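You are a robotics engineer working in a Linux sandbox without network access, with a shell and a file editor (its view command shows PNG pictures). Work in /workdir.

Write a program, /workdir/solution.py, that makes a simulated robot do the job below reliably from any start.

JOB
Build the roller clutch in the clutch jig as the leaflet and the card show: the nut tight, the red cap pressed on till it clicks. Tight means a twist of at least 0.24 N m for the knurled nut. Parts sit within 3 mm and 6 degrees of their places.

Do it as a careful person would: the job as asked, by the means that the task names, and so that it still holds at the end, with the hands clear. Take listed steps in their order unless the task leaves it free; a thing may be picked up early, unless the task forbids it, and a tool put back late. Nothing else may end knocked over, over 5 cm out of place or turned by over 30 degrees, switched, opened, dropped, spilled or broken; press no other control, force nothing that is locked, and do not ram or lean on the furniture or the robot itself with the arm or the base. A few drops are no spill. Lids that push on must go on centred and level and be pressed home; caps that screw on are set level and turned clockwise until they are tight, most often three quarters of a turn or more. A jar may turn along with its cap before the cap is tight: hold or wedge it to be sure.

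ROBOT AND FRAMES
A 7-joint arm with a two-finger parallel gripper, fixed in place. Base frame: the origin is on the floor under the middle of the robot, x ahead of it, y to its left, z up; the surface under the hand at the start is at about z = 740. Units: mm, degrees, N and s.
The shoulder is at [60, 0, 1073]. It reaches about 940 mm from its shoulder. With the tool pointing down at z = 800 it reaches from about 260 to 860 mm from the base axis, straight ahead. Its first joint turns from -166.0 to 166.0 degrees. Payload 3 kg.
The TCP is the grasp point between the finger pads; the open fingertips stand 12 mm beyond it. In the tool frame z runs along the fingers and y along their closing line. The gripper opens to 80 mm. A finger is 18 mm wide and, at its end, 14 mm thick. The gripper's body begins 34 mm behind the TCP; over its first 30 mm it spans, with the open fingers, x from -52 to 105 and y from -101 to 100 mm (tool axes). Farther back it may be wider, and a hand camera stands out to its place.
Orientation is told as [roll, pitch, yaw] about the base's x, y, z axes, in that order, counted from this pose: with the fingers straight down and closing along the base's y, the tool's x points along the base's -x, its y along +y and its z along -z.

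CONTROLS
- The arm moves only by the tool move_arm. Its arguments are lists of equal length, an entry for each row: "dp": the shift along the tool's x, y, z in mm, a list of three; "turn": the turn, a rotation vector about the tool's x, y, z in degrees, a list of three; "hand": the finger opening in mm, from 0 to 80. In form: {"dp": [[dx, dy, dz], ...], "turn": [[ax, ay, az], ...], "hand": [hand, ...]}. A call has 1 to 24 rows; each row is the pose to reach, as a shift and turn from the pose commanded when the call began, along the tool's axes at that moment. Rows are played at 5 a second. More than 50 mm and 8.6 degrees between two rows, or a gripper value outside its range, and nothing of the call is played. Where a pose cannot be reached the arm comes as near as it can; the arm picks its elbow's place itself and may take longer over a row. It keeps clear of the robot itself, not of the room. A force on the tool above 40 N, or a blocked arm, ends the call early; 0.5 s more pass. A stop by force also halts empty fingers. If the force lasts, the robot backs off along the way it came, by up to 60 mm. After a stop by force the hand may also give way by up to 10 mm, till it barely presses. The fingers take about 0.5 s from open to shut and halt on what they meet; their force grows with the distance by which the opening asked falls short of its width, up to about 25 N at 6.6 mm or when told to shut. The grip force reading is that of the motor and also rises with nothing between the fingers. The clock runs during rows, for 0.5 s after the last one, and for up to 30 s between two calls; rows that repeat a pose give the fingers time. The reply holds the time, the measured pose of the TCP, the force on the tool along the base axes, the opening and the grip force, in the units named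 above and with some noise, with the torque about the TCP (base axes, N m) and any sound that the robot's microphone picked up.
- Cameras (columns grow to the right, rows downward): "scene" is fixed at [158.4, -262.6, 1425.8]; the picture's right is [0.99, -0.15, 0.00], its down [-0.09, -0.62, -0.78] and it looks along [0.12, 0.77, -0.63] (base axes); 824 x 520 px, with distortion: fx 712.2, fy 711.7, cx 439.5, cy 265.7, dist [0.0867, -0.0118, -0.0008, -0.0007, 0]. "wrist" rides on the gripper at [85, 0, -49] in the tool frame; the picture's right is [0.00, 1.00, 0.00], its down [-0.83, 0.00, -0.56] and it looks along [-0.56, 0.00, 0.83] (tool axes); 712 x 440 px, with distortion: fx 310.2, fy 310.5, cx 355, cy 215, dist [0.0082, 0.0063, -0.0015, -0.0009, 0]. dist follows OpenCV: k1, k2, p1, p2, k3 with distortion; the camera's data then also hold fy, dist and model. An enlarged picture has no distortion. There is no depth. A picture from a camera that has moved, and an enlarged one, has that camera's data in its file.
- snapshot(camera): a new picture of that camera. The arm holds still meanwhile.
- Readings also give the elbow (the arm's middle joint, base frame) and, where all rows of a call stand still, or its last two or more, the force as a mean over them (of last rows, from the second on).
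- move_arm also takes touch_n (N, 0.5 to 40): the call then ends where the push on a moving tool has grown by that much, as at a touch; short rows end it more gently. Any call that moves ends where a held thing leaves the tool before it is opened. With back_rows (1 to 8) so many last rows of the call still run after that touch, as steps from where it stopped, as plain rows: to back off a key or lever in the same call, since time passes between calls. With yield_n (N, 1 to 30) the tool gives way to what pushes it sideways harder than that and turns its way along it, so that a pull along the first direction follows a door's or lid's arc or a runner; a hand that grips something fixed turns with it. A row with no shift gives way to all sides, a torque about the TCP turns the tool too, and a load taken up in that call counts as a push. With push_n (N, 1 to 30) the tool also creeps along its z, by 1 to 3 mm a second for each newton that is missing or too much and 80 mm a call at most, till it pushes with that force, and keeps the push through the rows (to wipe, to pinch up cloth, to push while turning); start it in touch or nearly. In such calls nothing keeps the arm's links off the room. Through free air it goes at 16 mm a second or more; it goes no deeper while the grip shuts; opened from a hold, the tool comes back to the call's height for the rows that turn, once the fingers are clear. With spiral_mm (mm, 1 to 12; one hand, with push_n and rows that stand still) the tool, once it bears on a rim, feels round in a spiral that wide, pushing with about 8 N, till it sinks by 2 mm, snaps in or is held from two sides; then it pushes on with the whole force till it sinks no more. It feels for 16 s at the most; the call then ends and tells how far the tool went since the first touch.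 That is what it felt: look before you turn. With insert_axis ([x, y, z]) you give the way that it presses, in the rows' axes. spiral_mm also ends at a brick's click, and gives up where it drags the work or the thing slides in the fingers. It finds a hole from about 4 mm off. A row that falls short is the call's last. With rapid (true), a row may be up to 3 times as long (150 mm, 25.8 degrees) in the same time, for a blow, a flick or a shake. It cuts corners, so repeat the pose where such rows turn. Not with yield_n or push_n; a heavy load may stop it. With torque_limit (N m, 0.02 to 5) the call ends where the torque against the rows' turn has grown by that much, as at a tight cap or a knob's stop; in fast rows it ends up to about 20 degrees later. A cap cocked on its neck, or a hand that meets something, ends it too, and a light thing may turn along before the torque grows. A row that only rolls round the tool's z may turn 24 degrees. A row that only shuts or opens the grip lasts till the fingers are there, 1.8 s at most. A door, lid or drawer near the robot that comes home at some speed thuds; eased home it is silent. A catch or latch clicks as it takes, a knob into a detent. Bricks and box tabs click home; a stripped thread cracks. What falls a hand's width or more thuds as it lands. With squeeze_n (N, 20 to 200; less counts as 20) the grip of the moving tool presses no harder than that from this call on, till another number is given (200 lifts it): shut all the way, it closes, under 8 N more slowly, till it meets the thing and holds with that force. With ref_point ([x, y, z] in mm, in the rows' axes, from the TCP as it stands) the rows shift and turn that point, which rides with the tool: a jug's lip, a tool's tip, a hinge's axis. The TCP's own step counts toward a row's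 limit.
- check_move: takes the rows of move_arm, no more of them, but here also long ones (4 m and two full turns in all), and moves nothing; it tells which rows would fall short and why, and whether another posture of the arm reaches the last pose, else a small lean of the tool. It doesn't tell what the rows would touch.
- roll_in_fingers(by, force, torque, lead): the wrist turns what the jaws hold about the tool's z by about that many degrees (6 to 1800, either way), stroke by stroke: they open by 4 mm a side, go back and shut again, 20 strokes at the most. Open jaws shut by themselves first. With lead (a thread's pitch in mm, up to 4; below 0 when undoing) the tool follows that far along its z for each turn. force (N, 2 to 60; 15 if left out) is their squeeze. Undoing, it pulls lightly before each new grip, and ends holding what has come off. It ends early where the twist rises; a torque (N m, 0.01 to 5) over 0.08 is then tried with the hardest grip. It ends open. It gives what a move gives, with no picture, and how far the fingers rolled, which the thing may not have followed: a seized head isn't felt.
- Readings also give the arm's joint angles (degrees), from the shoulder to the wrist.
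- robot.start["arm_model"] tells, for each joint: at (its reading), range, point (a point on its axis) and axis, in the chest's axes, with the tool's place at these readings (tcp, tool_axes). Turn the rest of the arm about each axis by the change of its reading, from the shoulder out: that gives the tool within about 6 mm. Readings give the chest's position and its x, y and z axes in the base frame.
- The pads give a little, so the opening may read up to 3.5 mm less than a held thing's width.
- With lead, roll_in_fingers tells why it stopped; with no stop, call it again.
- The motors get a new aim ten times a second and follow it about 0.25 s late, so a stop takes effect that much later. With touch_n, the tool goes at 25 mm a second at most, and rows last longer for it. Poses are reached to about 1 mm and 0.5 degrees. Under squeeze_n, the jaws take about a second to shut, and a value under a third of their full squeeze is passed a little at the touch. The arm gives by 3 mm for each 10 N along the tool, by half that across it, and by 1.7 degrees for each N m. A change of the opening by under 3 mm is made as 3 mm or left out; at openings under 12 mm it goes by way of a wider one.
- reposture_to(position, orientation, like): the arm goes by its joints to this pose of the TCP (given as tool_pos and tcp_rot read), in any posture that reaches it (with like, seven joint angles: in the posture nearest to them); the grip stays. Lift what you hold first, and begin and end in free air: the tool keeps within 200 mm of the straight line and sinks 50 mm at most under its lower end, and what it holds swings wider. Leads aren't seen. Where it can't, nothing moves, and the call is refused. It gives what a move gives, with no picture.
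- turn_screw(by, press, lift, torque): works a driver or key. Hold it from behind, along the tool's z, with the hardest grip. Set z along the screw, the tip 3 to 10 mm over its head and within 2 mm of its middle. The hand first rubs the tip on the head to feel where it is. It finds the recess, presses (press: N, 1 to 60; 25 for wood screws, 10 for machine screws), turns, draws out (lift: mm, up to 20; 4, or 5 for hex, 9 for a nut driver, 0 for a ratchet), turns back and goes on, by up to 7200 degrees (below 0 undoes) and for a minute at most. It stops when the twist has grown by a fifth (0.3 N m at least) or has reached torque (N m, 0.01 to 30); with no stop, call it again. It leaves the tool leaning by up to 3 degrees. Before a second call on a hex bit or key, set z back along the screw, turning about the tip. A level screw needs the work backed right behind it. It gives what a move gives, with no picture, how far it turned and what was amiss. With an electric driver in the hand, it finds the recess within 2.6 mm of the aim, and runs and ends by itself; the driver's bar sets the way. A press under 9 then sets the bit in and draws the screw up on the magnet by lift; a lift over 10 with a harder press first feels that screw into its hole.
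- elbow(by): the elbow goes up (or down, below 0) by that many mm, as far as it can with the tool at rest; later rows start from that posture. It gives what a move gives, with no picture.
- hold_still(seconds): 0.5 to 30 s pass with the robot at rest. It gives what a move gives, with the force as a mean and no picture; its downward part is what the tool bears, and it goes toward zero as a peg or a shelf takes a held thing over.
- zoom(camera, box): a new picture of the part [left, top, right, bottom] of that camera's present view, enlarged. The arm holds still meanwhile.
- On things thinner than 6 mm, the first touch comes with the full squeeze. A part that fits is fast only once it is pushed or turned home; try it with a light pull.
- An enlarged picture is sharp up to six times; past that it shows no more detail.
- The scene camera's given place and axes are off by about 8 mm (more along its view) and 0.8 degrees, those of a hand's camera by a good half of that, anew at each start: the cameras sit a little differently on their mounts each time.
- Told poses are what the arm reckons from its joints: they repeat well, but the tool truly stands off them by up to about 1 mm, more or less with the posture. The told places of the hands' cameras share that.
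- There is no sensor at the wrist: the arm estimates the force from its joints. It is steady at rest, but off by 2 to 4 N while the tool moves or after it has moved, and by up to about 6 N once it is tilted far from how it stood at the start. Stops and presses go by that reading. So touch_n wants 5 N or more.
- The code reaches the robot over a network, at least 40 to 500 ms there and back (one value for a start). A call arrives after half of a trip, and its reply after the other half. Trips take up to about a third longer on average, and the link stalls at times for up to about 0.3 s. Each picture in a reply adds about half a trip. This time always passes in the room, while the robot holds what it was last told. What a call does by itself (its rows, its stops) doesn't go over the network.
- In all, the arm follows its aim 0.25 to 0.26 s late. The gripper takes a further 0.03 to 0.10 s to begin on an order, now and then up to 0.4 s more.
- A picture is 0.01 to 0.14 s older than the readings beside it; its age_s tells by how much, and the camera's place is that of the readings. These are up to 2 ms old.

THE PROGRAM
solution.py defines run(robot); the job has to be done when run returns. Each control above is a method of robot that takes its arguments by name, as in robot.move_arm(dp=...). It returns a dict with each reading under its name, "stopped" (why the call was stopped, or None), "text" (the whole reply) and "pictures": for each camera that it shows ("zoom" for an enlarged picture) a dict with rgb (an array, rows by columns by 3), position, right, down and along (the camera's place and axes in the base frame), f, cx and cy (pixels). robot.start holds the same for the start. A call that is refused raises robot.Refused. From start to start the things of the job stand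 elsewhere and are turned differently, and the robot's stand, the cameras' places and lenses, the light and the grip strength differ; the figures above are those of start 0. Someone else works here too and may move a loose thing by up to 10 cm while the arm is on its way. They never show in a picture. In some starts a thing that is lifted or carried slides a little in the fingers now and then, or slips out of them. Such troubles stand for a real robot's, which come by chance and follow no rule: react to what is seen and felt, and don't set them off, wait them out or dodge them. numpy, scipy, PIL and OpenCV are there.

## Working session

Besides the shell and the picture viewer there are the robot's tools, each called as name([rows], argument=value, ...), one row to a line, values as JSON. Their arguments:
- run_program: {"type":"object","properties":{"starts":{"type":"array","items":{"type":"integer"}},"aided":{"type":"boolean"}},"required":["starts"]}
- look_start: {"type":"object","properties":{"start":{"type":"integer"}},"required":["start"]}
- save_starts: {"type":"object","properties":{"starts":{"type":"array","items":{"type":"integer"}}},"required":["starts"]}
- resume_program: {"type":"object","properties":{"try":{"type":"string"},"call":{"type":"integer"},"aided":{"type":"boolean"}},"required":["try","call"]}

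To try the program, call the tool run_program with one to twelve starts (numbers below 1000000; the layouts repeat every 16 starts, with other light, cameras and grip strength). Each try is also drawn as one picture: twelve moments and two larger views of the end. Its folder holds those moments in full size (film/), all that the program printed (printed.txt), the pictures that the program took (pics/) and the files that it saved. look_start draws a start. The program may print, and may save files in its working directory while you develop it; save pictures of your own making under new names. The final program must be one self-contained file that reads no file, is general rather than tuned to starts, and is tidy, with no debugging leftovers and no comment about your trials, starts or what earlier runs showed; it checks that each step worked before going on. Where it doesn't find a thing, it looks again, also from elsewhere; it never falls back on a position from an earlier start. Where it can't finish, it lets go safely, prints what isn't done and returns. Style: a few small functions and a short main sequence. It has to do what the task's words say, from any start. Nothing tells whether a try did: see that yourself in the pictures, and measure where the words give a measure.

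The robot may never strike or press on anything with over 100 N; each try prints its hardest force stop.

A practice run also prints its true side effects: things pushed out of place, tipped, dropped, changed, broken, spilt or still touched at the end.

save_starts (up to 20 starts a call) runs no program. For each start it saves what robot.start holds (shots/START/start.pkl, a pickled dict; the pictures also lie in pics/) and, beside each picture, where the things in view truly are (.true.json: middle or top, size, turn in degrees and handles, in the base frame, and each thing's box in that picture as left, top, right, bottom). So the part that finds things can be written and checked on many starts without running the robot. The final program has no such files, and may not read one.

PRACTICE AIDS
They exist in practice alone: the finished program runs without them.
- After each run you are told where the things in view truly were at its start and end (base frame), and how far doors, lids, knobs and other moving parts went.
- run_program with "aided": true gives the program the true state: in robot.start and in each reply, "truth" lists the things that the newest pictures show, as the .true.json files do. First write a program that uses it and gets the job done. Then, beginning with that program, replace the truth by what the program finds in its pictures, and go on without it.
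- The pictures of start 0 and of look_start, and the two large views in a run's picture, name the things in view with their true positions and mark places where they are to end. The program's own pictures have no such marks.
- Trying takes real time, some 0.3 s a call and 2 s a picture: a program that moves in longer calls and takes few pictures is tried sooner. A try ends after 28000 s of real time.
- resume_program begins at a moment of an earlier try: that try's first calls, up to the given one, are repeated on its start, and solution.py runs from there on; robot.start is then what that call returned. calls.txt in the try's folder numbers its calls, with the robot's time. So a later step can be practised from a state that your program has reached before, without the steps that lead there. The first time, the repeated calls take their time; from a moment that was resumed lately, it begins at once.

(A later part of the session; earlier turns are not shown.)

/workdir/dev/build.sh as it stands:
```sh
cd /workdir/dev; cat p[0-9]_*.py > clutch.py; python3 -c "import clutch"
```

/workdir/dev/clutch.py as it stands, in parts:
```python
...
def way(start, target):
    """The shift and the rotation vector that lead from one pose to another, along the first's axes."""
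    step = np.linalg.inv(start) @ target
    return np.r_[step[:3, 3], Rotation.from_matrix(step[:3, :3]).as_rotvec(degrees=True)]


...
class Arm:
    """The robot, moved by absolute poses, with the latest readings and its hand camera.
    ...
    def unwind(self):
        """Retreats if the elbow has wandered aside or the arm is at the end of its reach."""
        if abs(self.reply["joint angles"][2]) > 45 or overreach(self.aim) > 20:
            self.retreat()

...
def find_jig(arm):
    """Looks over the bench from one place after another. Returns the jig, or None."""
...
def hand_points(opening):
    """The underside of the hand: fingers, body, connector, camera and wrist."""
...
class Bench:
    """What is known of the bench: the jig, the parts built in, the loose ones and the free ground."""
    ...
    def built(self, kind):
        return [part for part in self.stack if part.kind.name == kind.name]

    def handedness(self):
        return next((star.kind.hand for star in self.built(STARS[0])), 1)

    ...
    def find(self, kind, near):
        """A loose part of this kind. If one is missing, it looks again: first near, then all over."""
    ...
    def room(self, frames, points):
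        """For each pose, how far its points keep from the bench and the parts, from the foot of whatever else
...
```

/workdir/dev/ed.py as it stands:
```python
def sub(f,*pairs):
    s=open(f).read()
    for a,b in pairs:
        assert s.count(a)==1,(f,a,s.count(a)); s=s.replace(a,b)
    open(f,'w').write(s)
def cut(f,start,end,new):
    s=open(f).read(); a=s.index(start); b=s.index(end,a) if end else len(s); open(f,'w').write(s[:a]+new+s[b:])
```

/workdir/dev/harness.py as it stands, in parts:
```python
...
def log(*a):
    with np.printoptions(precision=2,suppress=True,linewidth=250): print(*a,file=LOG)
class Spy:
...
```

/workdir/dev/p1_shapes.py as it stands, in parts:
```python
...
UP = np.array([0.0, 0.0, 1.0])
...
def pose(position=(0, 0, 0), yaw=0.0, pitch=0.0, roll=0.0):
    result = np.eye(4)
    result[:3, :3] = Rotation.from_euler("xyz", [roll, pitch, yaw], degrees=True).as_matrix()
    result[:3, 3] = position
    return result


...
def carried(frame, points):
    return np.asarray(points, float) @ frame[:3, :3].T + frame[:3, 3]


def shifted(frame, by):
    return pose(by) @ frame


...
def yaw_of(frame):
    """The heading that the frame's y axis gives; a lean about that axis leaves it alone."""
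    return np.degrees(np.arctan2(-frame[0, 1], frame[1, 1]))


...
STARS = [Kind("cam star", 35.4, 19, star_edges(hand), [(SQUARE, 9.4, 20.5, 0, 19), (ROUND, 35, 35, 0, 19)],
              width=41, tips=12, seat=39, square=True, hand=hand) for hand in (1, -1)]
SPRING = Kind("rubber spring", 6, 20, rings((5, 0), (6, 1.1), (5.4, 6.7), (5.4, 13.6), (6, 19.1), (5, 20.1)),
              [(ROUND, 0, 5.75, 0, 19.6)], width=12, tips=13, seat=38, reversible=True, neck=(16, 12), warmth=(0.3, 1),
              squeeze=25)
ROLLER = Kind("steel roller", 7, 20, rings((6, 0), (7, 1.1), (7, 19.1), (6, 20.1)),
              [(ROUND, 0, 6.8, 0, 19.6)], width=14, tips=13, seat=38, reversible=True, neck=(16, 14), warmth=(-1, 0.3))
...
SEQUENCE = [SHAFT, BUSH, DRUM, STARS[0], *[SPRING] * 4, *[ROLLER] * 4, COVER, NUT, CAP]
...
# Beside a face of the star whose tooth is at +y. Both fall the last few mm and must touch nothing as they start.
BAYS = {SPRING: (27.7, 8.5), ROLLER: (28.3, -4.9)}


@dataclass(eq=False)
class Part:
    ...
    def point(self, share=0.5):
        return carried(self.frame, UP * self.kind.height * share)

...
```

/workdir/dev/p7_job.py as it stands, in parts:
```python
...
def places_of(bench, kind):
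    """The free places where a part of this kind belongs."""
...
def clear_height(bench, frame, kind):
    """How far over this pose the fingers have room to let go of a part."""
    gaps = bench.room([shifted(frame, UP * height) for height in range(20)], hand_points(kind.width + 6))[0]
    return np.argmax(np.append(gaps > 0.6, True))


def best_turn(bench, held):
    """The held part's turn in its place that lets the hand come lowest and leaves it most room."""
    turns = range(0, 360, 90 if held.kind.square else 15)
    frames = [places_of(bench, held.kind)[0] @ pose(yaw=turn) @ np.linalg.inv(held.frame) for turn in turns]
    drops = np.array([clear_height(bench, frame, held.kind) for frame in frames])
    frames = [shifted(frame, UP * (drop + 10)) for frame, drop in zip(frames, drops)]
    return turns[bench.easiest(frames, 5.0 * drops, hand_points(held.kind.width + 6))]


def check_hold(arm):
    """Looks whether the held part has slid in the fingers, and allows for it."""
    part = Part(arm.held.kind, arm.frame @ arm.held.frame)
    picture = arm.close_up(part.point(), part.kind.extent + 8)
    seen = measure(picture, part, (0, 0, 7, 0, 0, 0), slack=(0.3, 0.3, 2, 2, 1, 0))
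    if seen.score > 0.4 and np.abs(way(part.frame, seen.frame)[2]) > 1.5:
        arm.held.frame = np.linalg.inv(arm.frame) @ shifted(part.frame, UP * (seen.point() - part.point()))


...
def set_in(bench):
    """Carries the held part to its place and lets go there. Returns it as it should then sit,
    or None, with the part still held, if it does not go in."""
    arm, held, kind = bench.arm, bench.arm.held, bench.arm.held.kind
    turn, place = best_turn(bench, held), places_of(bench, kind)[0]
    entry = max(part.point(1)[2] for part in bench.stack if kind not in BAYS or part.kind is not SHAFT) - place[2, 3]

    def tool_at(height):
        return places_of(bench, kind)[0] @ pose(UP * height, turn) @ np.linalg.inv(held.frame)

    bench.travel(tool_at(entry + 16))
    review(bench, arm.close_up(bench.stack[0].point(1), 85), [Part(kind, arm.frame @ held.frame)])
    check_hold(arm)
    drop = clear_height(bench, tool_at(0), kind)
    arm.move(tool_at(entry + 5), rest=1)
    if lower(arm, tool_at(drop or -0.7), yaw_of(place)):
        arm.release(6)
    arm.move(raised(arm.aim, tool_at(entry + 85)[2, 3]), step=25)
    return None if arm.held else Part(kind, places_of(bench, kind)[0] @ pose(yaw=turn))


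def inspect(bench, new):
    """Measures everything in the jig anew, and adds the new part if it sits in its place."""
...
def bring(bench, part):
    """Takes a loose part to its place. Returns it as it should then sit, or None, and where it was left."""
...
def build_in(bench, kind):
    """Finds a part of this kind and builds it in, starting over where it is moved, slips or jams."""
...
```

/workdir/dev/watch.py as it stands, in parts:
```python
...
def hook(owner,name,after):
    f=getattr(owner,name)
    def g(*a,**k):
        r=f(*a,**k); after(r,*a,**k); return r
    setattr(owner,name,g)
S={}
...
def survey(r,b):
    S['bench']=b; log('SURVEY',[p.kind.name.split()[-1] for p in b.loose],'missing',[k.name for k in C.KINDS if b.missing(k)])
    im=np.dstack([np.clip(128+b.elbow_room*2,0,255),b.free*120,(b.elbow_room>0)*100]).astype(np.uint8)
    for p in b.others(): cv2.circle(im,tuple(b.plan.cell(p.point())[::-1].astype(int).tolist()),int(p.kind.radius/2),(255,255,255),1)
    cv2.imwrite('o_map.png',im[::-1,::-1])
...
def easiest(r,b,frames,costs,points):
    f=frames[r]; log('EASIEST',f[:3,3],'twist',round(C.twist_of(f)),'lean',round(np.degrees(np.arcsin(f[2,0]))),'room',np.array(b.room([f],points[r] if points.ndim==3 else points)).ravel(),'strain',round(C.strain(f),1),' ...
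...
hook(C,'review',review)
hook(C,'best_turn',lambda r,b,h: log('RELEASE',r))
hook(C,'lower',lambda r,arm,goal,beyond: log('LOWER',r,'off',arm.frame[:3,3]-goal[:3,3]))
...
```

run_program(starts=[74,71,68,75], aided=true)

```text
start 74: the program ran to its end; ended at 1191 s after 712 calls; force stops 0; side effects: none; picture: runs/036_start74/film.png
truly, at the start (base frame, mm): clutch shaft middle [234.0, 563.0, 780.0], turned 50.0 degrees; bronze bush middle [87.0, 471.0, 744.0], turned -4.0 degrees; clutch drum middle [238.0, 768.0, 755.0], turned 31.0 degrees; cam star middle [97.0, 583.0, 750.0], turned -146.0 degrees; rubber spring middle [503.0, 567.0, 750.0], turned 156.0 degrees; steel roller middle [493.0, 402.0, 750.0], turned -93.0 degrees; rubber spring middle [452.0, 520.0, 750.0], turned -127.0 degrees; steel roller middle [403.0, 479.0, 750.0], turned -159.0 degrees; rubber spring middle [146.0, 526.0, 750.0], turned -15.0 degrees; steel roller middle [283.0, 371.0, 750.0], turned 45.0 degrees; rubber spring middle [531.0, 330.0, 750.0], turned 169.0 degrees; steel roller middle [429.0, 419.0, 750.0], turned 127.0 degrees; clutch cover middle [220.0, 414.0, 746.0], turned -93.0 degrees; knurled nut middle [450.0, 305.0, 745.0], turned -19.0 degrees; thread cap middle [570.0, 450.0, 747.0], turned -29.0 degrees; clutch leaflet middle [549.0, 706.0, 873.0], turned -47.0 degrees
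truly, at the end (base frame, mm): clutch shaft middle [234.0, 563.0, 780.0], turned 50.0 degrees; bronze bush middle [87.0, 471.0, 744.0], turned -4.0 degrees; cam star middle [97.0, 583.0, 750.0], turned -146.0 degrees; steel roller middle [493.0, 402.0, 750.0], turned -93.0 degrees; rubber spring middle [364.0, 281.0, 746.0], turned 31.0 degrees; steel roller middle [403.0, 479.0, 750.0], turned -159.0 degrees; rubber spring middle [151.0, 540.0, 746.0], turned -16.0 degrees; steel roller middle [283.0, 371.0, 750.0], turned 45.0 degrees; rubber spring middle [537.0, 316.0, 746.0], turned -157.0 degrees; steel roller middle [429.0, 419.0, 750.0], turned 127.0 degrees; clutch cover middle [220.0, 414.0, 746.0], turned -93.0 degrees; knurled nut middle [450.0, 305.0, 745.0], turned -19.0 degrees; thread cap middle [570.0, 450.0, 747.0], turned -29.0 degrees
20 drops

start 71: the program ran to its end; ended at 1090 s after 732 calls; force stops 0; side effects: none; picture: runs/036_start71/film.png
truly, at the start (base frame, mm): clutch shaft middle [389.0, 314.0, 780.0], turned -45.0 degrees; bronze bush middle [409.0, 153.0, 744.0], turned 8.0 degrees; clutch drum middle [640.0, 298.0, 755.0], turned -79.0 degrees; cam star middle [511.0, 392.0, 750.0], turned 0.0 degrees; rubber spring middle [604.0, -149.0, 750.0], turned -53.0 degrees; steel roller middle [545.0, -114.0, 750.0], turned 93.0 degrees; rubber spring middle [545.0, 293.0, 750.0], turned -148.0 degrees; steel roller middle [672.0, -161.0, 750.0], turned -38.0 degrees; rubber spring middle [671.0, 10.0, 750.0], turned -137.0 degrees; steel roller middle [473.0, 163.0, 750.0], turned -177.0 degrees; rubber spring middle [635.0, -83.0, 750.0], turned -153.0 degrees; steel roller middle [616.0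, 32.0, 750.0], turned 93.0 degrees; clutch cover middle [467.0, -57.0, 746.0], turned 22.0 degrees; knurled nut middle [677.0, 121.0, 745.0], turned -176.0 degrees; thread cap middle [631.0, 119.0, 747.0], turned -1.0 degrees; grey plug middle [369.0, 588.0, 747.0], turned -90.0 degrees
truly, at the end (base frame, mm): clutch shaft middle [389.0, 314.0, 780.0], turned -45.0 degrees; bronze bush middle [409.0, 153.0, 744.0], turned 8.0 degrees; clutch drum middle [640.0, 298.0, 755.0], turned -79.0 degrees; cam star middle [511.0, 392.0, 750.0], turned 0.0 degrees; rubber spring middle [523.0, -149.0, 746.0], turned -89.0 degrees; steel roller middle [545.0, -114.0, 750.0], turned 93.0 degrees; rubber spring middle [492.0, 254.0, 746.0], turned -148.0 degrees; steel roller middle [672.0, -161.0, 750.0], turned -38.0 degrees; rubber spring middle [673.0, -5.0, 746.0], turned 175.0 degrees; steel roller middle [473.0, 163.0, 750.0], turned -177.0 degrees; rubber spring middle [633.0, -98.0, 746.0], turned 172.0 degrees; steel roller middle [616.0, 32.0, 750.0], turned 93.0 degrees; clutch cover middle [467.0, -57.0, 746.0], turned 22.0 degrees; knurled nut middle [677.0, 121.0, 745.0], turned -176.0 degrees; thread cap middle [631.0, 119.0, 747.0], turned -1.0 degrees; grey lead middle [522.0, 588.0, 743.0]
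20 drops

start 68: the program ran to its end; ended at 1172 s after 678 calls; force stops 2, the hardest at 40 N; side effects: none; picture: runs/036_start68/film.png
truly, at the start (base frame, mm): clutch shaft middle [697.0, -43.0, 780.0], turned -44.0 degrees; bronze bush middle [526.0, 226.0, 744.0], turned 53.0 degrees; clutch drum middle [523.0, 418.0, 755.0], turned -8.0 degrees; cam star middle [370.0, 395.0, 750.0], turned -150.0 degrees; rubber spring middle [665.0, -164.0, 750.0], turned 109.0 degrees; steel roller middle [656.0, 113.0, 750.0], turned 167.0 degrees; rubber spring middle [458.0, 95.0, 750.0], turned 134.0 degrees; steel roller middle [364.0, -85.0, 750.0], turned 135.0 degrees; rubber spring middle [741.0, 115.0, 750.0], turned 14.0 degrees; steel roller middle [666.0, 279.0, 750.0], turned 46.0 degrees; rubber spring middle [653.0, 39.0, 750.0], turned -67.0 degrees; steel roller middle [532.0, -122.0, 750.0], turned 55.0 degrees; clutch cover middle [453.0, 5.0, 746.0], turned -85.0 degrees; knurled nut middle [473.0, 314.0, 745.0], turned -106.0 degrees; thread cap middle [543.0, 319.0, 747.0], turned -65.0 degrees
truly, at the end (base frame, mm): clutch shaft middle [697.0, -43.0, 780.0], turned -44.0 degrees; bronze bush middle [526.0, 226.0, 744.0], turned 53.0 degrees; clutch drum middle [523.0, 418.0, 755.0], turned -8.0 degrees; cam star middle [370.0, 395.0, 750.0], turned -150.0 degrees; steel roller middle [656.0, 113.0, 750.0], turned 167.0 degrees; rubber spring middle [395.0, 115.0, 750.0], turned -101.0 degrees; steel roller middle [364.0, -85.0, 750.0], turned 135.0 degrees; rubber spring middle [750.0, 101.0, 746.0], turned 54.0 degrees; steel roller middle [666.0, 279.0, 750.0], turned 46.0 degrees; rubber spring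 middle [655.0, 25.0, 746.0], turned 3.0 degrees; clutch cover middle [453.0, 5.0, 746.0], turned -85.0 degrees; knurled nut middle [473.0, 314.0, 745.0], turned -106.0 degrees; thread cap middle [543.0, 319.0, 747.0], turned -65.0 degrees
event: the rubber spring slipped out of the fingers
17 drops

start 75: the program crashed; ended at 682 s after 463 calls; force stops 0; side effects: none; picture: runs/036_start75/film.png
truly, at the start (base frame, mm): clutch shaft middle [328.0, 695.0, 780.0], turned 13.0 degrees; bronze bush middle [50.0, 710.0, 744.0], turned 72.0 degrees; clutch drum middle [169.0, 780.0, 755.0], turned 32.0 degrees; cam star middle [191.0, 378.0, 750.0], turned 133.0 degrees; rubber spring middle [95.0, 540.0, 750.0], turned -22.0 degrees; steel roller middle [395.0, 582.0, 750.0], turned -120.0 degrees; rubber spring middle [432.0, 445.0, 750.0], turned 38.0 degrees; steel roller middle [399.0, 509.0, 750.0], turned 133.0 degrees; rubber spring middle [311.0, 636.0, 750.0], turned -143.0 degrees; steel roller middle [381.0, 622.0, 750.0], turned 169.0 degrees; rubber spring middle [442.0, 331.0, 750.0], turned 120.0 degrees; steel roller middle [504.0, 508.0, 750.0], turned -134.0 degrees; clutch cover middle [183.0, 600.0, 746.0], turned -66.0 degrees; knurled nut middle [161.0, 467.0, 745.0], turned 134.0 degrees; thread cap middle [533.0, 406.0, 747.0], turned -135.0 degrees
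truly, at the end (base frame, mm): 
Traceback (most recent call last):
  File "/workdir/dev/dropx.py", line 21, in run
    r=spy.snapshot(camera='wrist'); T=min(springs(r),key=lambda T:np.linalg.norm(np.array(T['centre'])-near))
                                      ~~~^^^^^^^^^^^^^^^^^^^^^^^^^^^^^^^^^^^^^^^^^^^^^^^^^^^^^^^^^^^^^^^^^^^^
ValueError: min() iterable argument is empty
```

```bash
cd /workdir; cat > dev/dropstat.py <<'E'
import sys,glob,json,collections
R=collections.defaultdict(list)
for run in sys.argv[1:]:
  for f in glob.glob(f'/workdir/runs/{run}_*/drops.jsonl'):
    for l in open(f): d=json.loads(l); R[(d['h'],d['ax'],d['t'],*d['ex'])].append(d)
for k in sorted(R):
    v=R[k]; top=[d for d in v if 20<d['tilt']<160]
    print(k,f"{len(top)}/{len(v)}",'fell:',[(d['along'] if k[2] else tuple(d['d'])) for d in top],'stood:',[(d['along'] if k[2] else d['d'][1]) for d in v if d not in top])
E
python3 dev/dropstat.py 036
```

```text
(9.5, 'p', 4) 4/5 fell: [-15.2, -14.5, -17.3, -11.4] stood: [-0.2]
(9.5, 'r', 0) 2/5 fell: [(5.9, -15.7), (0.8, -15.5)] stood: [-0.5, -0.0, 0.4]
(9.5, 'r', 3) 1/4 fell: [-16.2] stood: [-0.2, 0.4, -0.1]
(9.5, 'r', 6) 5/5 fell: [-13.6, -15.7, -15.6, -15.9, -15.4] stood: []
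(13.5, 'p', 4) 6/7 fell: [-10.8, -15.4, -14.4, -13.4, -7.7, -15.6] stood: [0.2]
(13.5, 'r', 0) 0/5 fell: [] stood: [-0.2, -0.7, 0.0, -1.0, -0.5]
(13.5, 'r', 3) 3/7 fell: [-14.9, -15.4, -15.5] stood: [-0.8, 1.5, 1.4, 0.7]
(13.5, 'r', 6) 7/7 fell: [-16.2, -16.2, -14.3, -15.3, -14.9, -14.0, -15.8] stood: []
(18, 'p', 4) 4/6 fell: [-15.4, -11.2, -15.4, -14.4] stood: [-0.1, 0.5]
(18, 'r', 0) 1/8 fell: [(-6.4, -15.5)] stood: [0.4, 0.1, 0.3, -0.4, -0.5, 0.0, -0.3]
(18, 'r', 3) 5/8 fell: [-14.0, -16.8, -15.2, -15.4, -15.8] stood: [0.2, 0.6, 0.8]
(18, 'r', 6) 6/6 fell: [-14.9, -14.8, -15.1, -15.9, -15.3, -13.1] stood: []
```

```bash
cd /workdir; cat runs/036_*/drops.jsonl | python3 -c "
import sys,json
for l in sys.stdin:
    d=json.loads(l)
    if d['ax']=='p' or d['t']==3: print(d['h'],d['ax'],d['t'],d['tilt'],d['d'],d['along'])
" | sort | tr '\n' ';'; grep -n "40 N\|force" runs/036_start68/log.txt | grep -v "changed by as much" | cut -c1-330 | grep -v "mean force" | head
```

```text
13.5 p 4 0 [-0.2, -0.9] 0.2;13.5 p 4 90 [-15.6, -2.9] -15.6;13.5 p 4 90 [10.8, -13.1] -10.8;13.5 p 4 90 [13.4, 6.0] -13.4;13.5 p 4 90 [14.4, 2.4] -14.4;13.5 p 4 90 [15.4, 2.8] -15.4;13.5 p 4 90 [7.7, -14.8] -7.7;13.5 r 3 0 [0.1, -1.4] 1.4;13.5 r 3 0 [0.5, -0.7] 0.7;13.5 r 3 0 [0.8, 0.8] -0.8;13.5 r 3 180 [-0.8, 1.5] 1.5;13.5 r 3 90 [-1.3, -14.9] -14.9;13.5 r 3 90 [-2.6, -15.4] -15.4;13.5 r 3 90 [1.6, -15.5] -15.5;18 p 4 0 [-0.5, -0.4] 0.5;18 p 4 180 [0.1, -1.0] -0.1;18 p 4 90 [11.2, -10.2] -11.2;18 p 4 90 [14.4, -5.9] -14.4;18 p 4 90 [15.4, -6.9] -15.4;18 p 4 90 [15.4, 6.7] -15.4;18 r 3 0 [-0.5, -0.6] 0.6;18 r 3 180 [-0.1, -0.8] 0.8;18 r 3 180 [-0.6, -0.2] 0.2;18 r 3 90 [-1.1, 16.8] -16.8;18 r 3 90 [-6.3, -15.2] -15.2;18 r 3 90 [2.1, -15.4] -15.4;18 r 3 90 [2.5, -14.0] -14.0;18 r 3 90 [4.9, -15.8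] -15.8;9.5 p 4 0 [0.2, -0.3] -0.2;9.5 p 4 90 [-17.3, -7.6] -17.3;9.5 p 4 90 [11.4, 12.7] -11.4;9.5 p 4 90 [14.5, -1.6] -14.5;9.5 p 4 90 [15.2, -1.9] -15.2;9.5 r 3 0 [-1.1, 0.1] -0.1;9.5 r 3 180 [-0.0, 0.2] -0.2;9.5 r 3 180 [-0.4, -0.4] 0.4;9.5 r 3 90 [0.2, 16.2] -16.2;465:  #225 t367.8 move_a {'n': 2, 'd': [0.0, -0.0, 0.0], 'h': 0.0, 'squeeze_n': 25} -> [394.1, 117.0, 764.7] [0.1, 0.1, 14.9] F [0.4, -0.7, -0.6] Tz 0.09 op 10.8 21.2 j3 0.7 stopped in row 1: the force on the tool passed its limit at 40 N (the readings are from after the stop); the commanded pose is now the measured one {'mean f
467:  #226 t369.1 move_a {'n': 2, 'd': [0.0, -0.0, -40.0], 'h': 0.0} -> [393.7, 116.7, 804.2] [0.0, 0.2, 15.0] F [0.0, 0.5, -0.3] Tz -0.11 op 10.6 21.6 j3 2.2  {'stops so far': '1, the hardest at 40 N'}
468:  #227 t370.4 move_a {'n': 2, 'd': [0.0, 0.0, 30.6], 'h': 0.0} -> [394.3, 116.8, 772.9] [0.1, -0.1, 15.0] F [-0.8, 0.0, -0.8] Tz 0.24 op 10.6 21.4 j3 1.3  {'stops so far': '1, the hardest at 40 N'}
470:  #229 t373.0 move_a {'n': 2, 'd': [-0.0, 0.0, -60.0], 'h': 18.0} -> [393.1, 116.3, 833.6] [0.2, -0.1, 15.0] F [0.1, 0.2, -1.2] Tz 0.02 op 17.6 0.2 j3 4.3  {'stops so far': '1, the hardest at 40 N'}
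479:  #235 t380.5 move_a {'n': 3, 'd': [0.3, 0.3, 57.1], 'h': 24.0} -> [393.4, 116.5, 782.0] [0.1, 0.0, 15.0] F [1.0, -1.1, -0.7] Tz 0.18 op 51.5 0.1 j3 2.3  {'stops so far': '1, the hardest at 40 N'}
483:  #237 t382.8 move_a {'n': 4, 'd': [-0.2, 0.0, 18.6], 'h': 24.0, 'touch_n': 8} -> [393.9, 116.9, 763.1] [0.1, 0.1, 15.0] F [0.7, -0.5, -0.1] Tz 0.19 op 24.4 0.0 j3 1.0  {'stops so far': '1, the hardest at 40 N'}
486:  #239 t385.7 move_a {'n': 2, 'd': [0.0, -0.0, -40.0], 'h': 0.0} -> [392.8, 116.0, 803.2] [0.0, 0.1, 15.1] F [0.1, -0.5, -1.0] Tz -0.1 op 10.8 21.5 j3 3.8  {'stops so far': '1, the hardest at 40 N'}
487:  #240 t386.9 move_a {'n': 2, 'd': [-0.0, -1.3, 30.5], 'h': 0.0} -> [394.3, 115.2, 773.0] [3.2, 0.1, 14.9] F [-0.1, -0.3, -0.5] Tz 0.1 op 10.8 21.2 j3 11.4  {'stops so far': '1, the hardest at 40 N'}
489:  #242 t389.6 move_a {'n': 2, 'd': [0.0, 3.2, -59.9], 'h': 18.0} -> [393.4, 116.2, 833.3] [3.1, 0.0, 14.9] F [1.5, -0.5, -2.0] Tz -0.02 op 17.8 0.1 j3 18.0  {'stops so far': '1, the hardest at 40 N'}
498:  #249 t400.4 move_a {'n': 19, 'd': [46.8, -0.0, 64.9], 'h': 80.0} -> [389.5, 131.3, 860.6] [0.0, 0.3, -68.3] F [0.0, 0.4, -0.9] Tz 0.15 op 79.4 0.1 j3 29.7  {'stops so far': '1, the hardest at 40 N'}
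```

```bash
cd /workdir/dev
cat > /tmp/e3.py <<'E'
import sys; sys.path.insert(0,'/workdir/dev')
from ed import sub, cut
cut('p7_job.py','def best_turn(','def check_hold(','''def best_attitude(bench, held):
    """The held part's attitude in its place that lets the hand come lowest and leaves it most room.

    A spring that lands askew rebounds the other way. So it leans away from the tooth, which then catches it,
    and the fingers, along whose closing line it may be askew, stand across the bay.
    """
    attitudes = [pose(yaw=turn) for turn in range(0, 360, 90 if held.kind.square else 15)]
    if held.kind is SPRING:
        attitudes = [pose(roll=SPRING_LEAN * bench.handedness()) @ pose(yaw=turn) for turn in (90, -90)]
    frames = [places_of(bench, held.kind)[0] @ attitude @ np.linalg.inv(held.frame) for attitude in attitudes]
    drops = np.array([clear_height(bench, frame, held.kind) for frame in frames])
    frames = [shifted(frame, UP * (drop + 10)) for frame, drop in zip(frames, drops)]
    return attitudes[bench.easiest(frames, 5.0 * drops, hand_points(held.kind.width + 6))]


''')
sub('p7_job.py',
("turn, place = best_turn(bench, held), places_of","attitude, place = best_attitude(bench, held), places_of"),
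("@ pose(UP * height, turn) @ np","@ pose(UP * height) @ attitude @ np"),
("places_of(bench, kind)[0] @ pose(yaw=turn))\n","places_of(bench, kind)[0] @ pose(yaw=yaw_of(attitude)))\n"))
sub('p1_shapes.py',("BAYS = {SPRING: (27.7, 8.5), ROLLER: (28.3, -4.9)}\n","BAYS = {SPRING: (27.7, 8.5), ROLLER: (28.3, -4.9)}\nSPRING_LEAN = 3.0\n"))
sub('watch.py',("hook(C,'best_turn',lambda r,b,h: log('RELEASE',r))","hook(C,'best_attitude',lambda r,b,h: log('RELEASE',round(C.yaw_of(r))))"))
E
python3 /tmp/e3.py; grep -n "def attitudes\|attitudes(" p*.py; sh build.sh
cat > bayx.py <<'E'
from watch import *
import json
CFG=dict(conds=[(-3,8.5),(0,8.5),(3,8.7),(6,9.0)])
def run(robot):
    rng=S['rng']=np.random.default_rng(int(time.time()*1000)%100000); S['done']=set(); S['spy']=spy=Spy(robot)
    arm=C.Arm(spy); jig=C.find_jig(arm); b=C.Bench(arm,jig); b.survey(); out=open('bays.jsonl','a',buffering=1)
    for kind in C.SEQUENCE[:4]: C.build_in(b,kind)
    for i in rng.permutation(4):
        cond=CFG['conds'][i%len(CFG['conds'])]; C.SPRING_LEAN=cond[0]; C.BAYS[C.SPRING]=(27.7,cond[1]); near=jig.point()
        for _ in range(6):
            part=b.find(C.SPRING,near); arm.unwind(); b.loose.remove(part); n0=spy.n
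            seated,near=C.bring(b,part)
            if seated: break
        ok=C.inspect(b,seated)
        if not ok: b.stack.append(seated)
        star=b.built(C.STARS[0])[0]; bay=max((star.frame@C.pose(yaw=90*k) for k in range(4)),key=lambda f:C.carried(np.linalg.inv(f),seated.point())[0])
        T=[t for t in spy.truth if t['name']=='rubber spring']; T=min(T,key=lambda t:np.linalg.norm(t['centre']-seated.point()))
        rel=lambda p:(C.carried(np.linalg.inv(bay),p)[:2]*(1,star.kind.hand)).round(1).tolist()
        out.write(json.dumps(dict(cond=cond,ok=ok,seen=rel(seated.point()),true=rel(T['centre']),tilt=T['tilt'],calls=spy.n-n0))+'\n')
E
cat > baystat.py <<'E'
import sys,glob,json,collections,numpy as np
R=collections.defaultdict(list)
for run in sys.argv[1:]:
  for f in glob.glob(f'/workdir/runs/{run}_*/bays.jsonl'):
    for l in open(f): d=json.loads(l); R[tuple(d['cond'])].append(d)
for k in sorted(R):
    v=R[k]; bad=[d for d in v if not d['ok'] or 2<d['tilt']<178]; s=np.array([d['seen'] for d in v if d not in bad])
    print(k,f"{len(bad)}/{len(v)}",[(d['true'],d['tilt']) for d in bad],'mean',s.mean(0).round(2),'sd',s.std(0).round(2),'y',sorted(s[:,1].tolist()),'calls',sorted(d['calls'] for d in v))
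E
cd ..; cat > solution.py <<'E'
import sys; sys.path.insert(0,'/workdir/dev')
from bayx import run, CFG
E
```

```text
p2_vision.py:226:def attitudes(kind):
p2_vision.py:247:    for attitude, height in itertools.product(attitudes(kind), heights):
```

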